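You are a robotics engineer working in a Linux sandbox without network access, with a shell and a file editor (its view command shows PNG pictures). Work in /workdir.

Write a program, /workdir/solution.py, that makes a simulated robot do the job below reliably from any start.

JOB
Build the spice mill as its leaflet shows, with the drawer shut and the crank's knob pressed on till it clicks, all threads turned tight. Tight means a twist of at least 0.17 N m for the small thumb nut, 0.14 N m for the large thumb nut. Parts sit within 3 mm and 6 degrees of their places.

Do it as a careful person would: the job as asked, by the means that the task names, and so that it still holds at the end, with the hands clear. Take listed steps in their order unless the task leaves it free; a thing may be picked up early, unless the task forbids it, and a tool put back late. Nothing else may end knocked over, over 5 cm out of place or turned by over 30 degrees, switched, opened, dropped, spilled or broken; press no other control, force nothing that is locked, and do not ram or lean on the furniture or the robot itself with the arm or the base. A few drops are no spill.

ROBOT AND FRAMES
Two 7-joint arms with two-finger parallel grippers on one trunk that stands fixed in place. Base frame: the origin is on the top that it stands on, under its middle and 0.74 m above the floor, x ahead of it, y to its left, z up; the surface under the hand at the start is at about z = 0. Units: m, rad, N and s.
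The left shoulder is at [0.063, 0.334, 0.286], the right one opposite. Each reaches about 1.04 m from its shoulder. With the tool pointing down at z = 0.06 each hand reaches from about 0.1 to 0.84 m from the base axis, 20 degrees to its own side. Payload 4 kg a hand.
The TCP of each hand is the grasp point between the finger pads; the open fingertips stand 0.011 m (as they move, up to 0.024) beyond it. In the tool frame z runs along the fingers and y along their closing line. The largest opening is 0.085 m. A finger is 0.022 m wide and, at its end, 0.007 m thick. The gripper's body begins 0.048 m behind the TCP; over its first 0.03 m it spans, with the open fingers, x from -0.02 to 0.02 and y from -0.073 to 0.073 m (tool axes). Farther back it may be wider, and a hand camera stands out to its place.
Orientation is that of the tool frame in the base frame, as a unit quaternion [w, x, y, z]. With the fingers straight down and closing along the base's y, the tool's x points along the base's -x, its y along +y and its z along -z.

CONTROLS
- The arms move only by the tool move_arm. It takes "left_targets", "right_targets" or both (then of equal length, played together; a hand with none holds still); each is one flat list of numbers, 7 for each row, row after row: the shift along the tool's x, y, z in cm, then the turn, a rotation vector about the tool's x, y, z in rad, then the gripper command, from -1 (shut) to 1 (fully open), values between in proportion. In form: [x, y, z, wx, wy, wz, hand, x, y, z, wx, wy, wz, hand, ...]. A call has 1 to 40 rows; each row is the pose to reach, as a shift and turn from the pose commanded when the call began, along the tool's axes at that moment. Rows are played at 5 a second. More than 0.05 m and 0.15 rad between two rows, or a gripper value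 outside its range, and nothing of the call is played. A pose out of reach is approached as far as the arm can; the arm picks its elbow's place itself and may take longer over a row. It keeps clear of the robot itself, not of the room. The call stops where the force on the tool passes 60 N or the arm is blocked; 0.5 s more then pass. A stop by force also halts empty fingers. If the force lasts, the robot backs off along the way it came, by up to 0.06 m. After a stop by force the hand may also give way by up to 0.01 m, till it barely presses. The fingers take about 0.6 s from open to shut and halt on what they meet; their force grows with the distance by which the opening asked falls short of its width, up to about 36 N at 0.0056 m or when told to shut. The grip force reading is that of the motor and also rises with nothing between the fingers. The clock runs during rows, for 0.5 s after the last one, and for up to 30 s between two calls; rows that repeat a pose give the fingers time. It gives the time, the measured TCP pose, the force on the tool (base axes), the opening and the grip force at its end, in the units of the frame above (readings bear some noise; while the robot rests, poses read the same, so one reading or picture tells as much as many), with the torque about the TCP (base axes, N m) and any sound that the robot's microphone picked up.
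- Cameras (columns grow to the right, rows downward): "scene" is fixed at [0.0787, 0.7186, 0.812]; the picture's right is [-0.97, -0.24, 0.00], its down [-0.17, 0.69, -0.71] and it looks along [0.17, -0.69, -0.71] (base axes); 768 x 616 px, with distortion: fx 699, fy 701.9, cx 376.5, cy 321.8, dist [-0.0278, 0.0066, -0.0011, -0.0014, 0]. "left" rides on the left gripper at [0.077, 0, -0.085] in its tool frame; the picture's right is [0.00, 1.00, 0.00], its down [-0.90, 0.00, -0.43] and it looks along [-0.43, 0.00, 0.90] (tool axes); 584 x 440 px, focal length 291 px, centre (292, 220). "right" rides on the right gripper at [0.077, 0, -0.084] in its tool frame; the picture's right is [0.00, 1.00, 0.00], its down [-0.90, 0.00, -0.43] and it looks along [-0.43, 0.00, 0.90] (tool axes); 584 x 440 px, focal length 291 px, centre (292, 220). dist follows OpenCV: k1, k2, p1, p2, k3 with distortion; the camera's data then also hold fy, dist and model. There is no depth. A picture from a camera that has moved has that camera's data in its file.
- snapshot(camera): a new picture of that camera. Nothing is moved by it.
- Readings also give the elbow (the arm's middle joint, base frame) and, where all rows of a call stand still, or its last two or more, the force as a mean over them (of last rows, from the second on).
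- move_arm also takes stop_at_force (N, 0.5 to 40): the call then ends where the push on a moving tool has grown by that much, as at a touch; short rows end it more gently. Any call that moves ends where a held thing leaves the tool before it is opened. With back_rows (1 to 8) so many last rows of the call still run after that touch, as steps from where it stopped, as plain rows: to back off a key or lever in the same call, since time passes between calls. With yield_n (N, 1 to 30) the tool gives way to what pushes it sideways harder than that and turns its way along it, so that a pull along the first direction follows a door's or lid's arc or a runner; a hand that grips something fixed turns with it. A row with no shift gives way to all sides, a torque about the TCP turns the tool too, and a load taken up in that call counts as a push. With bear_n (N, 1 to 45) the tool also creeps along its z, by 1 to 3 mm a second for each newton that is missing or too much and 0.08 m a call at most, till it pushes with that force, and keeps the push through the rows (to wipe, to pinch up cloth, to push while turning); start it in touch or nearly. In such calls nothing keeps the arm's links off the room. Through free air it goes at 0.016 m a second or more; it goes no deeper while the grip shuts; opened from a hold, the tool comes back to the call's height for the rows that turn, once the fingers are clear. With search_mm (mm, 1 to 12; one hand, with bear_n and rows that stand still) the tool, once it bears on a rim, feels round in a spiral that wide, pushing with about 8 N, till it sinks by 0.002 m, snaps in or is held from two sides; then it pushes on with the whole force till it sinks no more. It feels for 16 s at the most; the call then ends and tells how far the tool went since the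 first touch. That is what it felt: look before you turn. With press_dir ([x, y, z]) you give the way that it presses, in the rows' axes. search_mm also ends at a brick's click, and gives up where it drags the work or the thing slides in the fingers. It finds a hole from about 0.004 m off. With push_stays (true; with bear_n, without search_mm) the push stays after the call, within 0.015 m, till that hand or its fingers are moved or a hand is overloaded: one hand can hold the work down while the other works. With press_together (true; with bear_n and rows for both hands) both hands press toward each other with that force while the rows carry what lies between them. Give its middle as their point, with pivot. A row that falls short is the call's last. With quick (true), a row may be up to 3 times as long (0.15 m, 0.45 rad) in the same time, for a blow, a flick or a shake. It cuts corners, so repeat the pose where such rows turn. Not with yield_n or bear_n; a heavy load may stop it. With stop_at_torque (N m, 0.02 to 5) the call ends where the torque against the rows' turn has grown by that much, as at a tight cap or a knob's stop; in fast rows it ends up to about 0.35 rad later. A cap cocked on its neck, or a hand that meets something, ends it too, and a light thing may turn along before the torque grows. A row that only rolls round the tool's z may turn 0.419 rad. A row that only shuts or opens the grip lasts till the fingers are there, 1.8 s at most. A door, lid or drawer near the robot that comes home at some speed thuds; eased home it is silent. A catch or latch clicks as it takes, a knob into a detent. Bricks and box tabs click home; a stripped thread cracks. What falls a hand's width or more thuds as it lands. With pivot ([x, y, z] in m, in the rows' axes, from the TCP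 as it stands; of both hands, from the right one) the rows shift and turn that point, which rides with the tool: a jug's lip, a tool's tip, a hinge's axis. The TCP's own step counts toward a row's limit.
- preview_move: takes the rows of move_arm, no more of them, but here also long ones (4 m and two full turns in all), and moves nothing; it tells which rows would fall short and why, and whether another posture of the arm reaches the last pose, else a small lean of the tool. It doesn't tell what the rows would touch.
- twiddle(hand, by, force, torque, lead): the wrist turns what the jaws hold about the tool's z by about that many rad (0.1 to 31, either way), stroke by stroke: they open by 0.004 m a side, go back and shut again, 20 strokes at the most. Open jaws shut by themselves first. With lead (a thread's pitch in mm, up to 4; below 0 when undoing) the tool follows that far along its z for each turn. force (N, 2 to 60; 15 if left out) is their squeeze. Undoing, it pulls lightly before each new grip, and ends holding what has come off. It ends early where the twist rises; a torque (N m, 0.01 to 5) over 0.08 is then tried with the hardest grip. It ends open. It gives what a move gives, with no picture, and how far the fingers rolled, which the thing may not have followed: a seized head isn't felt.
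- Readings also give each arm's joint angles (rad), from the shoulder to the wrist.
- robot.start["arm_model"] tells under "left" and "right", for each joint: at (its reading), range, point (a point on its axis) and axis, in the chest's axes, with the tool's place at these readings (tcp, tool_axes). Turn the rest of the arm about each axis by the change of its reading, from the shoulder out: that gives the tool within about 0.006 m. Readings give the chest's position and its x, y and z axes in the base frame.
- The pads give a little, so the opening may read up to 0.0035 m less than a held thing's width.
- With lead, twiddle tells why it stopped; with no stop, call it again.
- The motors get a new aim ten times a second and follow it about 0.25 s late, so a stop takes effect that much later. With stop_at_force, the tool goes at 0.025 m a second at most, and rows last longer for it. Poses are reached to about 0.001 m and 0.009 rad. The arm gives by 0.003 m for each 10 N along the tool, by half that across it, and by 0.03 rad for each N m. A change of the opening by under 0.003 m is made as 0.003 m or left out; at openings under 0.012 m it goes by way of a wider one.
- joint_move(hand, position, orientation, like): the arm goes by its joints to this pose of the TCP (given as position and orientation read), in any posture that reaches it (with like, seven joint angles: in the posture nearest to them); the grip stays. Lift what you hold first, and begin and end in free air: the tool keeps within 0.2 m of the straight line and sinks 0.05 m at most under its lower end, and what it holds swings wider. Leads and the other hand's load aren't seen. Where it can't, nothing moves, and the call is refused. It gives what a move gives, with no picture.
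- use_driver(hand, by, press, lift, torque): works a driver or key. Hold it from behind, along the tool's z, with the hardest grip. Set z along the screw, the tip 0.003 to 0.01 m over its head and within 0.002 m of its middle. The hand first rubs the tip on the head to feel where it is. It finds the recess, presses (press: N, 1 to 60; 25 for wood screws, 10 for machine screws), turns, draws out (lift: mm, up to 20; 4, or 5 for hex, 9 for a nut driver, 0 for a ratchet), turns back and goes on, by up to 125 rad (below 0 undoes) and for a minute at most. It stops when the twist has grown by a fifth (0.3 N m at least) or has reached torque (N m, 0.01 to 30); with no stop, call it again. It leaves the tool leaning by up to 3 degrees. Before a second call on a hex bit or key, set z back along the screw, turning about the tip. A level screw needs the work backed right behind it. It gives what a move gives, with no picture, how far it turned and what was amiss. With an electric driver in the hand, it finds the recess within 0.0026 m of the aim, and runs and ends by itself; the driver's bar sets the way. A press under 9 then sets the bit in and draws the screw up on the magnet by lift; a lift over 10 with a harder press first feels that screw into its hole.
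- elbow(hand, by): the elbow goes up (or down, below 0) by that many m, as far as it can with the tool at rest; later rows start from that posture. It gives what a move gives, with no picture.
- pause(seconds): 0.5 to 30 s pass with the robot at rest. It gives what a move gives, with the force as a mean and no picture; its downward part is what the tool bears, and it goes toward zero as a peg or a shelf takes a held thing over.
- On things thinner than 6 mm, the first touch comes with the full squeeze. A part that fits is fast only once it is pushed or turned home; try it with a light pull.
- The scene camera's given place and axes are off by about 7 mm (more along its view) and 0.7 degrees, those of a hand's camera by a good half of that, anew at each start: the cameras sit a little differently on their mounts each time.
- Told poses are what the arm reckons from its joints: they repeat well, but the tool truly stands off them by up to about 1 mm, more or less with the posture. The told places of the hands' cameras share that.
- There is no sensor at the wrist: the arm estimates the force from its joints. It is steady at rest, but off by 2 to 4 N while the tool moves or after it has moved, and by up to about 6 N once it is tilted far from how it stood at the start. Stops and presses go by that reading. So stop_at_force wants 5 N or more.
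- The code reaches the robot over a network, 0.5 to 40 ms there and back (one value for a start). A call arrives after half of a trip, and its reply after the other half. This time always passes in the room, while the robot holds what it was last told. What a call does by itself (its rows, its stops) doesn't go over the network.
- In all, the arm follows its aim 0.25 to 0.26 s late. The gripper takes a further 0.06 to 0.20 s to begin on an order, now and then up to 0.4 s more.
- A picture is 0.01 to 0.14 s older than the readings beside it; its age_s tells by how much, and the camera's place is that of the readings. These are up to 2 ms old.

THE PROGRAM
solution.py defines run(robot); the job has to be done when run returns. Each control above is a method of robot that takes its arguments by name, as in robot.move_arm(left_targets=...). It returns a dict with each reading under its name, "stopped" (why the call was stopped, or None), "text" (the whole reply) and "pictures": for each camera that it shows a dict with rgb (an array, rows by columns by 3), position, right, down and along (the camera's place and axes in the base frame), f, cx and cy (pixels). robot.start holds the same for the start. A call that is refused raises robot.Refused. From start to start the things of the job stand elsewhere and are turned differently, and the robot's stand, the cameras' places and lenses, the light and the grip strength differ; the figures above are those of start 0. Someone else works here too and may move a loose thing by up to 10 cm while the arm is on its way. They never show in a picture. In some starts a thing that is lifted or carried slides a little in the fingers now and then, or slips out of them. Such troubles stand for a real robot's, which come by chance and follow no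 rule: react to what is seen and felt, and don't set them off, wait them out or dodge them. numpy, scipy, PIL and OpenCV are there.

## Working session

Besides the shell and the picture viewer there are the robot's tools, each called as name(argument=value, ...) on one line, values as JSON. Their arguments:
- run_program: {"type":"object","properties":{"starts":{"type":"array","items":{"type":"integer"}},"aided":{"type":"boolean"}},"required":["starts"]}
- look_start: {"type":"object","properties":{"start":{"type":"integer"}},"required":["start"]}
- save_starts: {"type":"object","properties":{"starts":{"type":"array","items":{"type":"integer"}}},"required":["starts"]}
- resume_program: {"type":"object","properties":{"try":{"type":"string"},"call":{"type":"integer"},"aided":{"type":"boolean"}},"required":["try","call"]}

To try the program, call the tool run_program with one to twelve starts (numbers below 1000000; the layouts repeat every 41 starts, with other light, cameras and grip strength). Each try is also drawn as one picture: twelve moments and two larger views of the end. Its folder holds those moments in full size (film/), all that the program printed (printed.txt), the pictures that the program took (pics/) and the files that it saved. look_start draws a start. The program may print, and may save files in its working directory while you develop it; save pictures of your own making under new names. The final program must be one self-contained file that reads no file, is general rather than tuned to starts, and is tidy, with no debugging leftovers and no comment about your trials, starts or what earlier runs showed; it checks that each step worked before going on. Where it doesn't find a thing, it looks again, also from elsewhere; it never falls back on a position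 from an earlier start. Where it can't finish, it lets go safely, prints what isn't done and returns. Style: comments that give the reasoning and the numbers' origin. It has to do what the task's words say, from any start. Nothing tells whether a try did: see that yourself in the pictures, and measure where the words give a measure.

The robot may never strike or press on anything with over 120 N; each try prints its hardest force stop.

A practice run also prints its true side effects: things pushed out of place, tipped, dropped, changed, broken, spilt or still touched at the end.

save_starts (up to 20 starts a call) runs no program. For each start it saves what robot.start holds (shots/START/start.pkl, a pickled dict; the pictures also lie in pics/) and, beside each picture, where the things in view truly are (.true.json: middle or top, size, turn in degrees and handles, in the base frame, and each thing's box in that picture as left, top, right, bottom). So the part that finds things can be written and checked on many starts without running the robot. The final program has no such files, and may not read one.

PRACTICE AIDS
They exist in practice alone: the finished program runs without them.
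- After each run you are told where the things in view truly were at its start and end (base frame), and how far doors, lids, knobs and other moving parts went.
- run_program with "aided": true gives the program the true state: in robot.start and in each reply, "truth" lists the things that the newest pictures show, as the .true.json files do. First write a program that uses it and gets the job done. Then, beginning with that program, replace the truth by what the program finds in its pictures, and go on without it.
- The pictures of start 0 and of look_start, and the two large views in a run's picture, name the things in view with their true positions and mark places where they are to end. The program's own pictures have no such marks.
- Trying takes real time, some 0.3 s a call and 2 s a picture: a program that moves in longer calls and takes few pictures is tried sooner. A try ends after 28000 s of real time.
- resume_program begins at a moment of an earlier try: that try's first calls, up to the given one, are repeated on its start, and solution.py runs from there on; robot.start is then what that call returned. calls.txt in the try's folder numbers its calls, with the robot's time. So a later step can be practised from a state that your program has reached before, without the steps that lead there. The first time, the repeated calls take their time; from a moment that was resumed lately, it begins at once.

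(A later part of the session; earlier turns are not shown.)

```bash
cd /workdir && cat src/70_job.py
```

```text
# ---------------------------------------------------------------- the job

class Job:
    """Builds the mill, one seat after the other."""

    TRIES = 12          # moves for one seat, those that only make room included
    LOOK = 0.06         # how far over a grasp the hand stops for a picture

    def __init__(self, robot):
        self.arm, self.scene = Arm(robot), Scene()
        self.move = None            # the move under way
        self.held = None            # the part's pose in the tool frame while it is in the hand
        self.seated, self.finished = {}, []

    def build(self):
        self.look_round()
        for seat in SEATS:
            self.persist(self.place, seat)
            self.persist(self.secure, seat)
            self.finished.append(seat)
        self.retreat()

    def persist(self, step, seat):
        """Repeat a step until it says that it is done, recovering from what goes wrong."""
        last = 'too much was in the way'
        for _ in range(self.TRIES):
            try:
                self.recover()
                if step(seat):
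                    return
            except Mishap as mishap:
                last = mishap
                self.note(mishap)
        raise Trouble(f'the {seat.kind.name} did not go on: {last}')

    # ---- looking

    def look(self):
        return View(self.arm.picture(), self.scene.camera, self.arm.gap)

    def look_from(self, x, y, yaw, z=0.3):
        """A picture with the hand upright and wide open, as near to this pose as it can stand."""
        out = vec(x, y, 0) - SHOULDER * (1, 1, 0)
        farthest = np.sqrt(0.7 ** 2 - (z + HAND - SHOULDER[2]) ** 2)
        place = SHOULDER * (1, 1, 0) + out / norm(out) * np.clip(norm(out), 0.2, farthest) + z * UP
        stands = (tool_pose(place, yaw + turn) for turn in (0, 0.15, -0.15, 0.3, -0.3))
        self.arm.jaws(0.085)
        self.arm.jump(next(tool for tool in stands if reachable([tool])))
        return self.look()

    def survey(self, turn=0.0):
        """Six pictures that cover the table: three that look ahead and three that look back."""
        y = self.scene.mill.pose.p[1]
        stands = [(0.48, 0.25, 0), (0.49, 0, 0), (0.47, -0.22, 0),
                  (0.25, -0.25, PI), (0.25, 0, PI), (0.24, 0.27, PI)]
        return [self.look_from(x, y + aside, yaw + turn) for x, aside, yaw in stands]

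    def look_round(self):
        """Find the mill, calibrate the camera on it, and find the room and the parts."""
        arm, scene = self.arm, self.scene
        arm.park_the_other()
        arm.jaws(0.085)
        views = [self.look()]
        for yaw in (0.6, -0.6, PI / 2, -PI / 2):
            if scene.find_mill(views[-1]):
                break
            views = [self.look_from(0.32, -0.28, yaw, z=0.42)]
        if not (scene.mill or scene.find_mill(views[-1])):
            raise Trouble('the mill is not to be seen')
        # The hand may start over the counter: it stays high until it is over the mill.
        views.append(self.look_from(*scene.mill.pose.p[:2], np.copysign(0.5, -arm.joints[6]), z=0.42))
        for turn in (0, 0.5):
            views += self.survey(turn)
            if scene.calibrate(views) and scene.find_room(views):
                break
        else:
            raise Trouble('the mill and its surroundings can not be made out')
        # The parts are laid out within 0.4 m of the mill; beyond lies a kit with the same nuts.
        for part in scene.parts:
            scene.locate(part, None, views, scene.zone(0.43))
        scene.find_strays(views)

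    def hunt(self, part, seat):
        """Look for a lost part: round its last place from two sides, then all over the table."""
        scene, views = self.scene, []
        if part.pose:
            x, y, _ = part.middle
            (x0, x1), (y0, y1) = scene.zone(0.55)
            near = (max(x - 0.17, x0), min(x + 0.17, x1)), (max(y - 0.17, y0), min(y + 0.17, y1))
            for turn in (0, PI / 2, PI):
                yaw = self.arm.pose.yaw + bool(turn) * np.copysign(PI / 2, self.arm.joints[6]) * -1
                stand = part.middle - 0.08 * heading(yaw)
                views.append(self.look_from(np.clip(stand[0], 0.22, 0.49), max(stand[1], scene.counter + 0.13), yaw))
                if len(views) > 1 and scene.locate(part, seat, views, near):
                    return
        part.fell = True
        for turn in (0.3, -0.6):
            views += self.survey(turn)
            if scene.locate(part, seat, views, scene.zone(0.55 if part.pose else 0.46)):
                return
        raise Trouble(f'the {part.kind.name} is not to be found')

    # ---- putting a part on its seat

    def place(self, seat):
        """Make one move toward having a part on this seat; says whether it is there now."""
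        for part in self.scene.parts:
            if part.state == Part.LOST:
                self.hunt(part, seat)
                if part.kind is seat.kind and self.take_as_seated(part, part.pose, seat):
                    return True
        self.carry_out(self.next_move(seat))
        return seat in self.seated

    def next_move(self, seat):
        """The move to the seat if it is free, else the move that makes it possible."""
        scene = self.scene
        parts = [part for part in scene.loose() if part.kind is seat.kind]
        direct = sorted(filter(None, (Planner(scene, part).to_seat(seat) for part in parts)),
                        key=lambda move: move.cost)
        if direct and not direct[0].blockers:
            return direct[0]
        return self.way_out([p for move in direct[:1] for p in scene.parts if p in move.blockers], parts, seat)

    def way_out(self, blockers, wanted=(), seat=None):
        """A move that puts one of these parts on a free place, or else one that is in their way."""
        scene, queue = self.scene, [*blockers, *wanted]
        shun = [scene.mill.pose((x, 0, 0)) for x in (0, -0.08, -0.14)]
        for part in queue:
            move = Planner(scene, part).to_table(seat if part in wanted else None,
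                                                 shun + [p.middle for p in wanted if p is not part])
            if move and not move.blockers:
                return move
            queue += [p for p in scene.parts if move and p in move.blockers and p not in queue]
        raise Trouble(f'there is no way to take the {queue[0].kind.name}')

    def carry_out(self, move):
        self.move = move
        if self.pick(move):
            self.arm.move(move.way_over)
            if not move.seat:
                self.set_down(move.goal)
            elif isinstance(move.seat, DrawerSeat):
                self.slide_in(move.seat, move.goal)
            else:
                self.thread_on(move.seat, move.goal)

    def pick(self, move):
        """Take the part after a close look; says no if that look showed it to be elsewhere."""
        arm, scene, part, grasp = self.arm, self.scene, move.part, move.grasp
        arm.jump(move.way_in[0])
        arm.opening = grasp.hold.opening
        above = grasp.tool.at_height(min(grasp.tool.p[2] + self.LOOK, move.way_in[-1].p[2]))
        arm.move(move.way_in + glide(move.way_in[-1], above))
        view = self.look()
        scene.review(view, part)
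        quality, pose = scene.refit(part, [view])
        if quality < SEEN:
            part.state = Part.LOST
            part.not_at.append(part.middle)
            return False
        if part.kind.turns == 0 and abs(pose.R[2, 2]) > 0.9:
            pose = Pose(pose.p, part.pose.R)
        tool, part.pose = pose * part.pose.inverse() * grasp.tool, pose
        arm.move([tool.at_height(above.p[2])])
        if arm.feel(tool, 10):
            raise Mishap('the fingers met something on their way down')
        arm.jaws(0)
        if not grasp.hold.least < arm.gap < grasp.hold.width + 1.5 * MM:
            raise Mishap('the jaws did not close on the part as they should')
        part.state, self.held = Part.HELD, arm.pose.inverse() * tool * grasp.held
        self.held.p[1] = grasp.held.p[1]        # the jaws have centred it
        self.lift(0.02)
        return True

    def lift(self, height):
        self.arm.follow(glide(self.arm.aim, self.arm.aim.raised(height), 0.01))

    def holding(self):
        """The held part's pose now."""
        if self.arm.gap < self.move.grasp.hold.least:
            raise Slip('the jaws are empty')
        return self.arm.pose * self.held

    def take_aim(self, goal):
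        """Hover with the part at `goal` and look at it and the mill in the same picture.

        That shows whether the part has slid in the fingers, and by how much the arm's reckoning
        is off here. Gives the shift by which to correct places on the mill.
        """
        scene, kind = self.scene, self.move.part.kind
        self.arm.move([goal * self.held.inverse()])
        view, pose = self.look(), self.holding()
        side = view.tool.R[:, 1]
        free = freedoms([3 * MM * UP, MM * np.cross(side, UP), 0.2 * MM * side],
                        [0.03 * side] + [0.02 * UP] * bool(kind.turns))
        slides = -UP * np.arange(-2 * MM, 10 * MM, MM)[:, None]
        slid = pose.shifted(slides[scan(kind, pose, slides, [view], [view.open]).argmax()])
        fits = [fit(kind, start, [view], scene.things(), free, (3, 2, 1.5)) for start in (pose, slid)]
        qualities = [match(kind, found, [view], scene.things())[0] for found in fits]
        if max(qualities) > SEEN:
            pose = fits[1] if qualities[1] > qualities[0] + 0.05 else fits[0]
            self.held = view.tool.inverse() * pose
        mill = fit(MILL, scene.mill.pose, [view], scene.things(scene.mill) + [Thing(kind, pose)],
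                   freedoms(0.5 * MM * np.eye(3)), (2.5, 2, 1.5))
        return mill.p - scene.mill.pose.p

    def feed(self, seat, goal):
        """Move the held part on to `goal`: slowly where it can catch, feeling round if it does."""
        arm, start, way = self.arm, self.arm.aim, seat.way(self.scene)
        catches = seat.catches - seat.short
        enough = min(5 * MM, catches.min() / 2)

        def left():
            return (goal.p - self.holding().p) @ way

        def tool(distance):
            return aim.shifted(-way * distance) * self.held.inverse()

        aim, retries = goal, list(seat.retries)
        for _ in range(12):
            arm.follow([tool(distance) for distance in feeding_steps(left(), catches)], stop_at_force=7)
            caught = left()
            if caught > enough and seat.spiral:
                arm.bear(way, 9, search_mm=4 if caught > catches.max() - 3 * MM else 2)
            if left() < enough:
                return
            if caught - left() > 1.5 * MM:      # past it: go on where the part has found its way
                aim = aim.shifted(self.holding().p + way * left() - aim.p)
            elif retries:
                aim = goal * retries.pop(0)
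                arm.move([arm.pose.shifted(-way * 3 * MM), tool(left() + 3 * MM)])
            else:
                break
        arm.follow(glide(arm.aim, start, 0.01))
        raise Mishap(f'the {seat.kind.name} stays caught')

    def thread_on(self, seat, goal):
        """Lower the held part over its rod, stud or pin, and screw it down if it is a nut."""
        shift = self.take_aim(goal.raised(seat.catches.max() + 0.012))
        self.feed(seat, goal.shifted(shift).raised(seat.short))
        if isinstance(seat, NutSeat):
            self.screw(seat)
        self.let_go()
        self.check_seat(seat)

    def screw(self, seat):
        """Start the thread in one grip, try it with a light pull, and turn the nut tight."""
        arm = self.arm
        for _ in range(2):
            arm.follow([arm.pose * Pose(R=rot_z(seat.FIRST_TURN / 24 * i)) for i in range(1, 13)], bear_n=4)
        if not arm.follow(glide(arm.aim, arm.aim.raised(4 * MM), 0.5 * MM), stop_at_force=5):
            arm.move(glide(arm.aim, self.move.tool.at_height(arm.aim.p[2] + 0.01), long_way=True))
            raise Mishap('the thread did not take')
        # From here on the nut holds by itself. A call lasts a minute and makes some 14 rad.
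        self.held, self.move.part.state = None, Part.LOOSE
        self.move.part.pose = self.move.goal
        for _ in range(6):
            stopped = arm.call('twiddle', hand='right', by=25, force=15, torque=seat.torque, lead=seat.pitch)
            if 'torque asked for' in stopped:
                return
        raise Trouble(f'the {seat.kind.name} does not get tight')

    def slide_in(self, seat, goal):
        """Bring the drawer down in front of the mill and feed it in until it lies there by itself."""
        arm = self.arm
        goal = goal.shifted(self.take_aim(goal.raised(0.04)))
        if arm.feel(goal * self.held.inverse(), 10):
            raise Mishap('something stands in front of the mill')
        self.feed(seat, seat.stages(goal)[-1])
        arm.feel(arm.aim.raised(MM - seat.LIFT), 6)
        self.let_go()
        self.check_seat(seat)

    def set_down(self, goal):
        """Put the held part on the table."""
        tool, part = goal * self.held.inverse(), self.move.part
        self.arm.move([tool.raised(0.03)])
        if self.arm.feel(tool, 8):
            self.arm.bear(-UP, 5)       # after a touch the hand backs off by some millimetres
        part.fell = bool(goal(part.kind.points)[:, 2].min() > 3 * MM)
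        self.let_go()
        part.pose = goal.raised(-goal(part.kind.points)[:, 2].min())
        quality, pose = self.scene.refit(part, [self.look()])
        part.state, part.pose = (Part.LOOSE, pose) if quality > SEEN else (Part.LOST, part.pose)
        part.failed, part.not_at = [], []

    def let_go(self):
        """Open the jaws and rise until the camera sees the part."""
        part = self.move.part
        if self.held:
            part.pose = self.holding()
        part.state, self.held = Part.LOST, None     # until a picture shows it
        self.arm.jaws(self.move.grasp.hold.opening)
        self.lift(0.02)
        self.arm.move([self.arm.aim.raised(0.03)])

    def check_seat(self, seat):
        """See whether the part that was just let go is on its seat."""
        part = self.move.part
        quality, pose = self.scene.along_seat(part, seat, [self.look()])
        part.fell = True
        if quality > SEEN:
            part.pose, part.state = pose, Part.LOOSE
            self.take_as_seated(part, pose, seat)

    def take_as_seated(self, part, pose, seat):
        home, way = seat.pose(self.scene), seat.way(self.scene)
        short = (home.p - pose.p) @ way
        if norm(home.p - pose.p - short * way) < 3 * MM and short < seat.slack and pose.R[2, 2] > 0.99:
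            part.pose, part.state = Pose(home.p, pose.R), Part.MOUNTED
            self.seated[seat] = part
        return seat in self.seated

    # ---- pushing home

    def secure(self, seat):
        if isinstance(seat, DrawerSeat):
            return self.shut_drawer(seat)
        if isinstance(seat, KnobSeat):
            return self.press_knob(seat)
        return True

    def poke(self, part, tips, stances):
        """Bring the shut fingertips over the first of these places, standing so that all are in reach.

        Gives the tool's poses for them, or None if something had to be put aside first.
        """
        planner, options = Planner(self.scene, part), []
        for angles in stances:
            tool = tool_pose((0, 0, 0), *angles)
            tools = [tool.shifted(tip - fingertip(0) * tool.R[:, 2]) for tip in tips]
            costs, blockers = zip(*(planner.hand_cost(tool, 0) for tool in tools))
            options.append((sum(costs), set().union(*blockers), tools))
        for cost, blockers, tools in sorted(options, key=lambda option: option[0]):
            path = cost < np.inf and planner.way_in(tools[0], 0)
            if path and blockers:
                self.carry_out(self.way_out([p for p in self.scene.parts if p in blockers]))
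                return None
            if path:
                self.arm.jump(path[0])
                self.arm.opening = 0
                self.arm.move(path + [tools[0].raised(0.03)])
                return tools
        raise Trouble(f'there is no way to push the {part.kind.name} home')

    def shut_drawer(self, seat):
        """Push the drawer's knob with the pads' sides, gently and then firmly, until it is flush."""
        arm, scene, part = self.arm, self.scene, self.seated[seat]
        home, way = seat.pose(scene), seat.way(scene)
        shut = home(vec(-46, 0, 17) * MM) - way * PAD_HALF      # the tips pass the knob's middle by 4 mm
        stances = itertools.product(home.yaw + np.r_[spread(0.3, 0.15), PI + spread(0.3, 0.15)], [0], spread(0.8, 0.2))
        tools = self.poke(part, [shut - way * (seat.slack + 0.008), shut], stances)
        if not tools:
            return False
        start, end = tools
        if arm.feel(start, 10):
            raise Mishap('something stands in front of the drawer')
        for force in (12, 25, 40):
            arm.feel(end.shifted(way * (1 + 0.3 * force) * MM), force)
            if (arm.pose.p - end.p) @ way > -3 * MM:
                break
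        arm.follow(glide(arm.aim, arm.aim.shifted(-0.02 * way), 0.01))
        arm.move([arm.aim.raised(0.08)])
        arm.jaws(0.06)
        quality, pose = scene.along_seat(part, seat, [self.look()], DRAWER_KNOB)
        if quality < SEEN or (home.p - pose.p) @ way > 2 * MM:
            raise Mishap('the drawer is not shut')
        return True

    def press_knob(self, seat):
        """Press on the knob's top, harder and harder, until it clicks."""
        arm, part = self.arm, self.seated[seat]
        top = seat.pose(self.scene)(KNOB.height * UP)
        tools = self.poke(part, [top], [[yaw] for yaw in headings(24)])
        if not tools:
            return False
        arm.heard = ''
        arm.feel(tools[0].raised(-4 * MM), 6)
        for force in (20, 32, 45):
            if 'snap' not in arm.heard:
                arm.bear(-UP, force)
        self.lift(0.03)
        if 'snap' not in arm.heard:
            raise Trouble('the knob does not click')
        return True

    # ---- getting out of a mishap

    def note(self, mishap):
        """Learn from what went wrong."""
        if self.move:
            part = self.move.part
            if not isinstance(mishap, Slip):
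                part.failed.append(self.move.grasp.tool)
            elif self.held:
                part.pose, part.state, part.fell = self.arm.pose * self.held, Part.LOST, True
                part.not_at, self.held = [], None

    def recover(self):
        """Put a part that is still in the hand back where it came from, and go to the hub."""
        arm, move = self.arm, self.move
        if self.held:
            path = [move.grasp.tool] + move.way_over + [move.tool]
            here = min(range(len(path)), key=lambda i: norm(path[i].p - arm.pose.p) + 0.1 * path[i].angle_to(arm.pose))
            arm.move(path[max(min(here, len(path) - 2), 1):0:-1])
            self.set_down(move.grasp.tool * move.grasp.held)
            move.part.failed.append(move.grasp.tool)
        elif move and arm.opening < move.grasp.hold.opening:
            arm.jaws(move.grasp.hold.opening)
        self.move = None
        self.retreat()

    def retreat(self):
        arm = self.arm
        if norm(hub(self.scene, arm.pose).p[2:] - arm.pose.p[2:]) > 0.005 or tilt_of(arm.pose) > 0.02:
            path = Planner(self.scene).way_up(arm.pose, gripper(arm.gap).points) or [arm.pose.raised(0.1)]
            arm.move(path + glide(path[-1], upright(path[-1])))


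def feeding_steps(distance, catches):
    """The distances from the goal at which rows end: 5 mm apart, but 1 mm near a catch or the goal."""
    steps = []
    while distance > 0:
        ahead = min(distance - catch for catch in [*catches, 0] if distance - catch > -3 * MM)
        distance -= np.clip(ahead - 5 * MM, MM, 5 * MM)
        steps.append(distance)
    return steps + [-MM]


def run(robot):
    job = Job(robot)
    try:
        job.build()
    except (Trouble, Mishap) as trouble:
        print('Stopped:', trouble)
        print('Not done:', ', '.join(seat.kind.name for seat in SEATS if seat not in job.finished))
        with contextlib.suppress(Trouble, Mishap):
            if job.scene.counter is not None:
                job.recover()
```

```bash
cd /workdir && cat src/10_geometry.py src/20_shapes.py
```

```text
import contextlib
import itertools
from functools import cached_property, lru_cache

import cv2
import numpy as np
from scipy.spatial import ConvexHull
from scipy.spatial.transform import Rotation

PI = np.pi
MM = 0.001
UP = np.array([0.0, 0.0, 1.0])


# ---------------------------------------------------------------- geometry

def vec(*values):
    return np.array(values, float)


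def norm(v):
    return np.linalg.norm(v, axis=-1)


def wrap(angle, period=2 * PI):
    """The angle, brought into half a period either side of zero."""
    return (angle + period / 2) % period - period / 2


def spread(reach, step):
    """Evenly spaced values from -reach to reach, zero among them."""
    n = int(round(reach / step))
    return np.arange(-n, n + 1) * step


def headings(n):
    return np.arange(n) * 2 * PI / n


def heading(angle):
    return vec(np.cos(angle), np.sin(angle), 0)


def rot(rotation_vector):
    return cv2.Rodrigues(np.array(rotation_vector, float))[0]


def rot_vector(matrix):
    return Rotation.from_matrix(matrix).as_rotvec()


def rot_y(angle):
    return rot([0, angle, 0])


def rot_z(angle):
    return rot([0, 0, angle])


class Pose:
    """A rigid placement. `a * b` chains two, `a(points)` maps points into the outer frame."""

    def __init__(self, p=(0, 0, 0), R=None):
        self.p = np.array(p, float)
        self.R = np.eye(3) if R is None else R

    def __mul__(self, other):
        return Pose(self(other.p), self.R @ other.R)

    def __call__(self, points):
        return np.asarray(points, float) @ self.R.T + self.p

    def inverse(self):
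        return Pose(-self.R.T @ self.p, self.R.T)

    def shifted(self, by):
        return Pose(self.p + by, self.R)

    def raised(self, by):
        return self.shifted(by * UP)

    def at_height(self, z):
        return self.raised(z - self.p[2])

    def turned(self, rotation_vector, about=None):
        """Turned about an axis of the outer frame through `about` (default: its own origin)."""
        about = self.p if about is None else about
        turn = rot(rotation_vector)
        return Pose(about + turn @ (self.p - about), turn @ self.R)

    def nudged(self, six, about=None):
        """Shifted by the first three numbers and turned by the last three, in outer axes."""
        return self.turned(six[3:6], about).shifted(six[:3])

    def toward(self, other, share):
        turn = rot(share * rot_vector(self.R.T @ other.R))
        return Pose(self.p + share * (other.p - self.p), self.R @ turn)

    def angle_to(self, other):
        return norm(rot_vector(self.R.T @ other.R))

    @property
    def yaw(self):
        """Heading of the frame, read from its y axis: that stays level under a lean."""
        return np.arctan2(-self.R[0, 1], self.R[1, 1])


def tool_pose(p, yaw, lean=0.0, cant=0.0):
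    """Fingers down, the camera looking toward `yaw`.

    `lean` tips the tool about its closing line; above zero the camera goes to the upper side.
    `cant` tips the closing line itself, which only an empty hand can afford.
    """
    return Pose(p, rot_z(yaw) @ rot([cant, 0, 0]) @ rot_y(lean) @ np.diag([-1.0, 1.0, -1.0]))


def lean_of(tool):
    return np.arctan2(tool.R[2, 0], -tool.R[2, 2])


def angles_of(tool):
    return vec(tool.yaw, lean_of(tool), np.arcsin(tool.R[2, 1]))


def tilt_of(tool):
    return np.arccos(min(1, -tool.R[2, 2]))


# ---------------------------------------------------------------- shapes
# The helpers below take millimetres and give metres. Sizes were measured on the parts with the
# hand camera and the jaws; a part's origin is the middle of its underside, on its axis.

def circle(radius, z, x=0, y=0, n=40):
    a = headings(n)
    return np.c_[x + radius * np.cos(a), y + radius * np.sin(a), np.full(n, z)] * MM


def lathe(*profile, x=0, y=0):
    """Corners of a convex turned body, from (radius, height) pairs."""
    return np.vstack([circle(radius, z, x, y) for radius, z in profile])


def box(xs, ys, zs):
    return np.array(list(itertools.product(xs, ys, zs))) * MM


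def bevelled_box(xs, ys, zs, bevel=1.3):
    inset = [(a + bevel, b - bevel) for a, b in (xs, ys, zs)]
    return np.vstack([box(xs, inset[1], inset[2]), box(inset[0], ys, inset[2]),
                      box(inset[0], inset[1], zs)])


def plate(stations, height):
    """Corners of a flat plate, from (x, half width) pairs."""
    return np.vstack([box([x], (-half, half), (0, height)) for x, half in stations])


def rectangle(xs, ys, z):
    return box(xs, ys, [z])[[0, 1, 3, 2]]


def square(half, z):
    return rectangle((-half, half), (-half, half), z)


class Solid:
    """A convex body with one finish."""

    def __init__(self, points, finish=''):
        self.points, self.finish = points, finish

    @cached_property
    def planes(self):
        return np.unique(ConvexHull(self.points).equations.round(6), axis=0)

    def hides(self, eye, points, skin):
        """Which points have this body, grown by `skin`, between them and the eye."""
        normals = self.planes[:, :3]
        outside = normals @ eye + self.planes[:, 3] - skin
        rate = (points - eye) @ normals.T
        crossing = -outside / np.where(np.abs(rate) < 1e-12, 1e-12, rate)
        enters = np.where(rate < 0, crossing, 0).max(1)
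        leaves = np.where(rate < 0, 1, crossing).min(1)
        return enters < np.minimum(leaves, 1)


class Shape:
    """Convex bodies, and the rims on them that show as edges although they are no silhouette."""

    def __init__(self, solids, rims=()):
        self.solids, self.rims = solids, list(rims)
        self.points = np.vstack([solid.points for solid in solids])
        self.middle = (self.points.min(0) + self.points.max(0)) / 2
        self.radius = norm(self.points - self.middle).max()
        self.height = self.points[:, 2].max()

    @cached_property
    def filling(self):
        """Its corners, and points some 6 mm apart all through it."""
        ends = zip(self.points.min(0), self.points.max(0))
        grid = np.array(list(itertools.product(*(np.linspace(a, b, int((b - a) / 0.006) + 2) for a, b in ends))))
        inside = [(grid @ s.planes[:, :3].T + s.planes[:, 3]).max(1) < MM for s in self.solids]
        return np.vstack([self.points, grid[np.any(inside, axis=0)]])


class Hold:
    """A way to take a standing part, in its frame and in millimetres.

    width: between the jaws. floor: how low the fingertips may go. at: where the jaws' middle is.
    sides: the yaws at which the tool may stand (None: any). spare: the jaws' play on each side.
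    cost: how much worse it is than the best. rough: it is only good for putting the part aside.
    """

    def __init__(self, width, floor, at=(0, 0, 0), sides=None, spare=6, cost=0.0, rough=False):
        self.width, self.floor, self.at, self.sides = width * MM, floor * MM, vec(*at) * MM, sides
        self.opening, self.cost, self.rough = min(width + 2 * spare, 85) * MM, cost + rough, rough
        self.least = max(0.4 * width, width - (15 if rough else 3.5)) * MM     # the gap with it held


class Kind(Shape):
    """A kind of part.

    turns: in how many yaws it is the same (0: in all). reversible: it has no upside.
    tilts: the angles at which it can rest, the one in which it is laid out first.
    waist: where along its axis to take it when it lies, and its width there (mm).
    """

    def __init__(self, name, solids, rims, holds, count=1, turns=0, reversible=False,
                 tilts=(0,), waist=None):
        super().__init__(solids, rims)
        self.name, self.holds, self.count, self.turns = name, holds, count, turns
        self.reversible, self.tilts = reversible, tilts
        self.waist = waist and Hold(waist[1], 1.5, (0, 0, waist[0]), rough=bool(turns))

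    def resting(self, tilt):
        """Its pose on a level top, with its middle over the origin."""
        R = rot_y(tilt)
        return Pose(-np.r_[(R @ self.middle)[:2], (self.points @ R[2]).min()], R)


def tube(name, finish, radius, bore, height, floor, count=1):
    return Kind(name, [Solid(lathe((radius, 0), (radius, height)), finish)],
                [circle(bore, height), circle(bore, 0)], [Hold(2 * radius, floor)], count,
                reversible=True, tilts=(0, PI / 2), waist=(0.7 * height, 2 * radius))


def thumb_nut(name, radius, boss, bore, count):
    return Kind(name, [Solid(lathe((radius, 4.2), (radius, 14)), 'brass'),
                       Solid(lathe((boss, 0), (boss, 4.2)), 'brass')],
                [circle(bore, 14), circle(bore, 0)], [Hold(2 * radius, 3.5)], count,
                tilts=(0, PI / 2, PI), waist=(9, 2 * radius))


LOWER_BURR = tube('lower burr', 'steel', 22.5, 4.4, 14, 1.5)
BUSH = tube('copper bush', 'copper', 9, 4.4, 10, 1.5)
PILLAR = tube('pillar', 'steel', 9, 3.4, 36.5, 17, count=2)
RING = tube('burr ring', 'green', 29, 24, 36, 17)
WASHER = tube('washer', 'red', 11, 3.4, 8, 1.5, count=2)
COLLAR = tube('collar', 'steel', 13, 4.4, 8, 1.5)
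SMALL_NUT = thumb_nut('small thumb nut', 11.7, 7.5, 3.3, 2)
LARGE_NUT = thumb_nut('large thumb nut', 16.7, 9.5, 4.3, 1)
# Fallen over, the upper burr rests on its disc and its square, 10 degrees past level.
UPPER_BURR = Kind(
    'upper burr',
    [Solid(lathe((22.5, 0), (22.5, 16)), 'steel'), Solid(lathe((10, 16), (10, 85)), 'steel'),
     Solid(box((-7, 7), (-7, 7), (85, 102)), 'steel')],
    [circle(4.4, 102), square(7, 102)],
    [Hold(14, 86.5, sides=headings(4)), Hold(20, 64, rough=True)],
    turns=4, tilts=(0, np.radians(100)), waist=(55, 20))
HOPPER = Kind(
    'hopper',
    [Solid(lathe((18, 8.3), (40, 39), (40, 45)), 'brass'),
     Solid(plate([(-90, 9), (-22, 27), (22, 27), (90, 9)], 8.3), 'black')],
    [circle(37, 45), circle(3.5, 8.3, x=78), circle(3.5, 8.3, x=-78)], [Hold(80, 28)], turns=2)
LID = Kind(
    'lid',
    [Solid(lathe((42, 5.5), (42, 10)), 'wood'), Solid(lathe((17, 10), (17, 22)), 'wood'),
     Solid(lathe((35, 0), (35, 5.5)), 'wood')],
    [circle(10.8, 22)], [Hold(34, 11.5)])
CRANK = Kind(
    'crank',
    [Solid(plate([(-12.8, 7), (-5, 13.5), (3, 13.5), (89.7, 7.9), (94, 3.8)], 7.7), 'black'),
     Solid(lathe((13.5, 7.7), (13.5, 15.6)), 'black'),
     Solid(lathe((3.7, 7.7), (3.7, 26.5), (2.7, 27.5), x=85), 'steel')],
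    [square(7.5, 15.6)], [Hold(27, 1.5, sides=headings(2)), Hold(27, 9.2, cost=0.8)], turns=1)
# The drawer's x runs from its knob to its back, so that in the mill it has the mill's yaw. It is
# held across its width, or by its front above the knob, which lets the tool lean sideways.
DRAWER = Kind(
    'drawer',
    [Solid(box((-24, 46), (-27.5, 27.5), (0, 34)), 'wood'),
     Solid(box((-30, -24), (-27.7, 27.7), (0, 38.5)), 'wood'),
     Solid(lathe((8, -46), (8, -37))[:, [2, 0, 1]] + 21 * MM * UP, 'brass')],
    [rectangle((-24, 42.4), (-23.9, 23.9), 34)],
    [Hold(55.4, 18, (-22, 0, 0), headings(2)),
     Hold(6, 30, (-27, 0, 0), headings(2) + PI / 2, spare=4, cost=0.5),
     Hold(3.6, 23, (44.2, 0, 0), headings(2) + PI / 2, spare=5, rough=True)]
    + [Hold(3.6, 23, (5, y, 0), headings(2), spare=5, rough=True) for y in (-25.7, 25.7)],
    turns=1)
DRAWER_KNOB = Shape(DRAWER.solids[2:])     # all that shows of it when it is shut
KNOB = Kind(
    'knob', [Solid(lathe((8.9, 0), (12.8, 12.6), (12.6, 28.6), (8.7, 34)), 'walnut')],
    [circle(3.8, 0)], [Hold(25.6, 14)], tilts=(PI / 2, 0, PI), waist=(20.5, 25.6))

# Large and distinct parts come first: they are found first and can't be taken for small ones.
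KINDS = [HOPPER, DRAWER, LID, RING, CRANK, UPPER_BURR, LOWER_BURR, LARGE_NUT, KNOB, WASHER,
         SMALL_NUT, BUSH, PILLAR, COLLAR]

# The mill's frame lies on the table under the centre rod; its drawer opens toward -x.
STUD_Y, ROD_TOP, STUD_TOP, DECK = 78 * MM, 202.7 * MM, 129.6 * MM, 66 * MM
MILL = Shape(
    [Solid(bevelled_box((-43.8, 43.8), (-93.8, 93.8), (54.3, 66.3)), 'walnut'),
     Solid(bevelled_box((-49.7, 49.7), (-111.7, 111.7), (0, 12.5)), 'walnut'),
     Solid(box((-40, 40), (-90, 90), (12.5, 54.3)), 'walnut'),
     Solid(lathe((4, 66.3), (4, 201.5), (3, 202.7)))]
    + [Solid(lathe((3, 66.3), (3, 128.5), (2, 129.6), y=y)) for y in (-78, 78)])
# An A3 card that leans back by 30 degrees behind the mill; its frame is under its lower edge.
LEAFLET = Shape([Solid(np.vstack([box((0, 1), (-210, 210), [3]),
                                  box((149, 150), (-210, 210), [261])]), 'paper')])
# The edge of the kitchen counter's top, which runs along the table's right side.
COUNTER_EDGE = Shape([Solid(box((-200, 250), (-1, 0), (130, 170)))])

# The light side faces of the wide open pads, in the tool frame: a mark for the hand camera.
PAD_SIDES = Shape([Solid(box((10.9, 11), ys, (-25.1, 9))) for ys in ((44.3, 49.4), (-49.4, -44.3))])
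PAD_HALF = 11 * MM      # half a pad's width


def fingertip(gap):
    """How far the fingertips reach beyond the TCP: they swing on 57 mm links."""
    return 11 * MM + np.sqrt((57.15 * MM) ** 2 - (gap / 2 - 5 * MM) ** 2) - 43.6 * MM


def loft(near, far):
    """Points on a block with two rectangular ends, each (x range, y range, z), 6 mm apart."""
    a, b = (rectangle(*end)[:, None] for end in (near, far))
    rings = a + (b - a) * np.linspace(0, 1, int(norm(b - a).max() / 0.006) + 2)[:, None]
    share = np.linspace(0, 1, int(norm(a - np.roll(a, 1, 0)).max() / 0.006) + 2)[:, None]
    sides = rings[:, :, None] + (np.roll(rings, 1, 0) - rings)[:, :, None] * share
    ends = sides[0, [0, -1], :, None] * share + sides[2, [0, -1], ::-1, None] * (1 - share)
    return np.vstack([sides.reshape(-1, 3), ends.reshape(-1, 3)])


class Gripper:
    """The hand at one opening, in the tool frame."""

    def __init__(self, gap):
        y, tip = gap / 2 / MM, fingertip(gap) / MM
        pad, wide = (-11, 11), (-19.5, 19.5)
        finger = [loft((pad, (y, y + 7), tip), (pad, (y, y + 7), tip - 38)),
                  loft((pad, (y + 7, y + 12.5), tip - 8), (pad, (y + 7, y + 12.5), tip - 40))]
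        links = [loft((wide, (y + 1, y + 13), tip - 38), (wide, (7, 19), -65)),
                 loft(((-16, 16), (y + 10, y + 32), tip - 44), (wide, (30, 64 + y / 4), -62)),
                 loft((wide, (30, 64 + y / 4), -62), (wide, (30, 64 + y / 4), -85))]
        body = [loft(((-15, 15), (-25, 25), -48), ((-15, 15), (-40, 40), -102)),
                loft(((-56, -31), (-16, 16), -83), ((-56, -31), (-16, 16), -125)),    # cable box
                loft(((80, 95), (-15, 15), -83), ((64, 103), (-15, 15), -102)),       # camera
                loft(((64, 103), (-15, 15), -102), ((38, 78), (-15, 15), -127)),      # its stalk
                loft(((36, 86), (-46, 46), -144), ((36, 86), (-46, 46), -168))]       # vision bar
        body += [circle(radius, -102, n=32) for radius in (23, 31)]
        body += [circle(39, -h, n=32) for h in range(102, 260, 8)]
        body += [circle(55, -h, n=32) for h in range(260, 360, 12)]                   # wrist
        finger, links = ([p * (1, side, 1) for p in pieces for side in (1, -1)]
                         for pieces in (finger, links))
        self.pieces = finger + links
        self.fingers, self.body = np.vstack(finger), np.vstack(links + body)
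        self.points = np.vstack([self.fingers, self.body])


@lru_cache(maxsize=None)
def gripper_at(millimetres):
    return Gripper(millimetres * MM)


def gripper(gap):
    return gripper_at(round(gap / MM))
```

```bash
cd /workdir && cat src/45_seats.py src/60_arm.py
```

```text
# ---------------------------------------------------------------- the leaflet

class Seat:
    """A part's place, in the mill's frame and in millimetres.

    catches: the heights at which the part, on its way down, meets a tip or a shoulder.
    play: how far its yaw may be off and still go on (rad).
    """

    spiral = True       # whether a part that has caught may feel round for its way

    short = 0.0         # how far short of the seat the part is let go or comes to rest
    slack = 3 * MM      # how far short of it a picture may then show it

    def __init__(self, kind, y, z, catches, x=0, yaw=0.0, play=0.0):
        self.kind, self.local, self.play = kind, Pose(vec(x, y, z) * MM, rot_z(yaw)), play
        self.catches = (vec(*catches) - z) * MM     # as distances from the seat
        self.retries = [Pose(R=rot_z(share * play)) for share in (1, -1, 2, -2)]

    def pose(self, scene):
        return scene.mill.pose * self.local

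    def way(self, scene):
        """The direction in which the part goes on."""
        return -UP

    def goals(self, scene):
        """The poses to which the hand may bring the part down."""
        return [self.pose(scene).turned(yaw * UP) for yaw in headings(self.kind.turns or 24)]

    def stages(self, goal):
        """The poses of the part at which the hand needs room."""
        return [goal]

    def allows(self, grasp, tool):
        return not grasp.hold.rough


class DrawerSeat(Seat):
    """The drawer comes down in front of the mill, is fed in, let go and pushed shut."""

    AHEAD, LIFT = 94 * MM, 3.5 * MM     # the opening is 7.8 mm higher than the drawer
    short, slack, spiral = 38 * MM, 50 * MM, False

    def __init__(self):
        super().__init__(DRAWER, 0, 12.5, (), x=-10)
        self.catches = vec(86, 76) * MM                 # the edge of the mill's foot, and its front
        # It has 1.5 mm of play to each side.
        self.retries = [Pose(vec(0, y, z) * MM) for y, z in (
            (-1.3, 0), (1.3, 0), (-2.6, 0), (2.6, 0), (0, 3), (-1.5, 3), (1.5, 3), (0, -2.5))]

    def way(self, scene):
        return scene.mill.pose.R[:, 0]

    def goals(self, scene):
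        return [self.pose(scene) * Pose((-self.AHEAD, 0, self.LIFT))]

    def stages(self, goal):
        return [goal, goal * Pose((self.AHEAD - self.short, 0, 0))]


class NutSeat(Seat):
    """A thumb nut comes to rest on the thread's start and is screwed down from there."""

    FIRST_TURN = 4.8    # rad, made in one grip: enough for the thread to take

    def __init__(self, kind, y, z, tip, rests_at, pitch, torque):
        super().__init__(kind, y, z, [tip])
        self.short, self.pitch, self.torque = (rests_at - z) * MM, pitch, torque

    def allows(self, grasp, tool):
        """The wrist turns the nut, so it must stand upright and have that turn in hand."""
        joints = posture(tool)
        return not grasp.hold.rough and abs(lean_of(tool)) < 0.03 and joints is not None and joints[6] > self.FIRST_TURN - 2.9


class KnobSeat(Seat):
    """The knob goes on the crank's pin, wherever the play of its square has left the crank."""

    short, slack = 4 * MM, 8 * MM       # it slides on freely up to its catch

    def __init__(self):
        super().__init__(KNOB, 0, 7.7, [27.5], x=85)

    def pose(self, scene):
        return next(p.pose for p in scene.parts if p.kind is CRANK) * self.local


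# The leaflet's steps in their order. The nuts get some 30 % more twist than is asked for.
SEATS = [
    DrawerSeat(),
    Seat(LOWER_BURR, 0, 66.3, [202.7, 190]),
    Seat(BUSH, 0, 80.3, [202.7, 190]),
    Seat(UPPER_BURR, 0, 81, [202.7, 190, 104.7]),
    Seat(PILLAR, -78, 66.3, [129.6]),
    Seat(PILLAR, 78, 66.3, [129.6]),
    Seat(RING, 0, 66.3, [202.7, 97, 80.3]),
    Seat(HOPPER, 0, 102.5, [202.7, 183, 166, 129.6], yaw=PI / 2, play=0.014),
    Seat(WASHER, -78, 110.6, [129.6]),
    Seat(WASHER, 78, 110.6, [129.6]),
    NutSeat(SMALL_NUT, -78, 118.5, tip=129.6, rests_at=124.5, pitch=1.0, torque=0.22),
    NutSeat(SMALL_NUT, 78, 118.5, tip=129.6, rests_at=124.5, pitch=1.0, torque=0.22),
    Seat(LID, 0, 142, [202.7, 183, 166, 147.5]),
    Seat(CRANK, 0, 166, [202.7, 183], yaw=-PI / 2, play=0.045),
    Seat(COLLAR, 0, 183, [202.7, 190]),
    NutSeat(LARGE_NUT, 0, 191.5, tip=202.7, rests_at=199.6, pitch=1.25, torque=0.19),
    KnobSeat()]


# ---------------------------------------------------------------- the arm

class Mishap(Exception):
    """Something went wrong that another try may put right."""


class Slip(Mishap):
    """The part has left the fingers."""


def hand_pose(reply, hand):
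    w, x, y, z = reply[hand + '_orientation']
    return Pose(reply[hand + '_position'], Rotation.from_quat([x, y, z, w]).as_matrix())


def joint_target(tool, joints):
    """The arguments of joint_move for a pose and a posture."""
    x, y, z, w = Rotation.from_matrix(tool.R).as_quat().tolist()
    return {'position': tool.p.tolist(), 'orientation': [w, x, y, z], 'like': joints.tolist()}


class Arm:
    """The right arm. Rows count from the commanded pose, which `aim` keeps track of."""

    def __init__(self, robot):
        self.robot, self.reply = robot, robot.start
        self.aim, self.opening, self.heard = self.pose, 0.085, ''

    @property
    def pose(self):
        return hand_pose(self.reply, 'right')

    @property
    def gap(self):
        return self.reply['right_finger_gap']

    @property
    def joints(self):
        return self.reply['right_joint angles']

    def call(self, control, **arguments):
        """Use one of the robot's controls; gives why it stopped, or an empty string."""
        try:
            self.reply = getattr(self.robot, control)(**arguments)
        except self.robot.Refused as refusal:
            raise Mishap(f'{control} was refused: {refusal}') from refusal
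        self.aim = self.pose
        self.heard += str(self.reply.get('heard') or '')
        stopped = self.reply['stopped'] or ''
        if 'left the tool' in stopped or 'shut on nothing' in stopped:
            raise Slip(stopped)
        return stopped

    def picture(self):
        return self.robot.snapshot(camera='right')['pictures']['right']

    def follow(self, poses, **options):
        """Play poses as rows, in as few calls as will do; says whether a touch ended them."""
        while poses:
            start, back = self.aim, self.aim.inverse()
            # A rotation vector is ambiguous near half a turn, so a call stays under that.
            n = next((i for i, pose in enumerate(poses[:40]) if start.angle_to(pose) > 2.5), 40)
            part, poses = poses[:max(n, 1)], poses[max(n, 1):]
            rows = [np.r_[100 * step.p, rot_vector(step.R), self.opening / 0.0425 - 1]
                    for step in (back * pose for pose in part)]
            stopped = self.call('move_arm', right_targets=np.ravel(rows).tolist(), **options)
            if 'as much as was asked' in stopped:
                # The aim now lies on the rows' line, as far along as the tool got.
                nearest = min(part, key=lambda pose: norm(pose.p - self.pose.p))
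                along = part[-1].p - ([start] + part)[-2].p
                along /= norm(along) + 1e-9
                self.aim = nearest.shifted(along * (along @ (self.pose.p - nearest.p)))
                return True
            if 'bear_n' not in options:
                if stopped:
                    raise Mishap(stopped)
                self.aim = part[-1]
        return False

    def move(self, poses):
        """Go through free air. Counting from the measured pose takes out what error there is."""
        self.aim = self.pose
        poses = [row for a, b in zip([self.aim] + poses, poses) for row in glide(a, b)]
        self.follow(poses + poses[-1:])
        if norm(self.pose.p - poses[-1].p) > 5 * MM or self.pose.angle_to(poses[-1]) > 0.04:
            raise Mishap('the hand fell short')

    def feel(self, goal, force):
        """Go straight to `goal`, the last 6 mm slowly; says whether something stopped the hand."""
        along = goal.p - self.aim.p
        near = goal.shifted(-along * min(1, 6 * MM / (norm(along) + 1e-9)))
        return self.follow(glide(self.aim, near, 5 * MM) + glide(near, goal, 1.5 * MM), stop_at_force=force)

    def bear(self, way, force, **options):
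        """Creep along `way` until the hand pushes with this force."""
        self.aim = self.pose
        self.follow([self.aim] * 8, bear_n=force, press_dir=(way @ self.aim.R).tolist(), **options)

    def jaws(self, opening):
        self.opening = opening
        self.follow([self.aim])

    def jump(self, tool):
        """Take the empty hand from one hub to another by its joints.

        Rows let the elbow wander off over time; this brings it back up.
        """
        try:
            self.call('joint_move', hand='right', **joint_target(tool, posture(tool)))
        except Mishap:
            pass        # then rows have to do
        if norm(self.pose.p - tool.p) > 5 * MM or self.pose.angle_to(tool) > 0.04:
            ways = [glide(self.pose, tool, long_way=long_way) for long_way in (False, True)]
            self.move(min(ways, key=lambda way: sum(posture(pose) is None for pose in way)))

    def park_the_other(self):
        """Swing the left arm out to the left, clear of the work and of the right arm."""
        for place, yaw in (((0.25, 0.6, 0.45), 0), ((0.12, 0.66, 0.45), 2.14), ((0.3, 0.6, 0.42), PI)):
            tool = tool_pose(place, yaw)
            try:
                self.call('joint_move', hand='left', **joint_target(tool, posture(tool, SHOULDER * (1, -1, 1))))
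            except Mishap:
                continue
            if norm(hand_pose(self.reply, 'left').p - tool.p) < 0.05:
                return
        raise Trouble('the left arm can not be moved out of the way')
```

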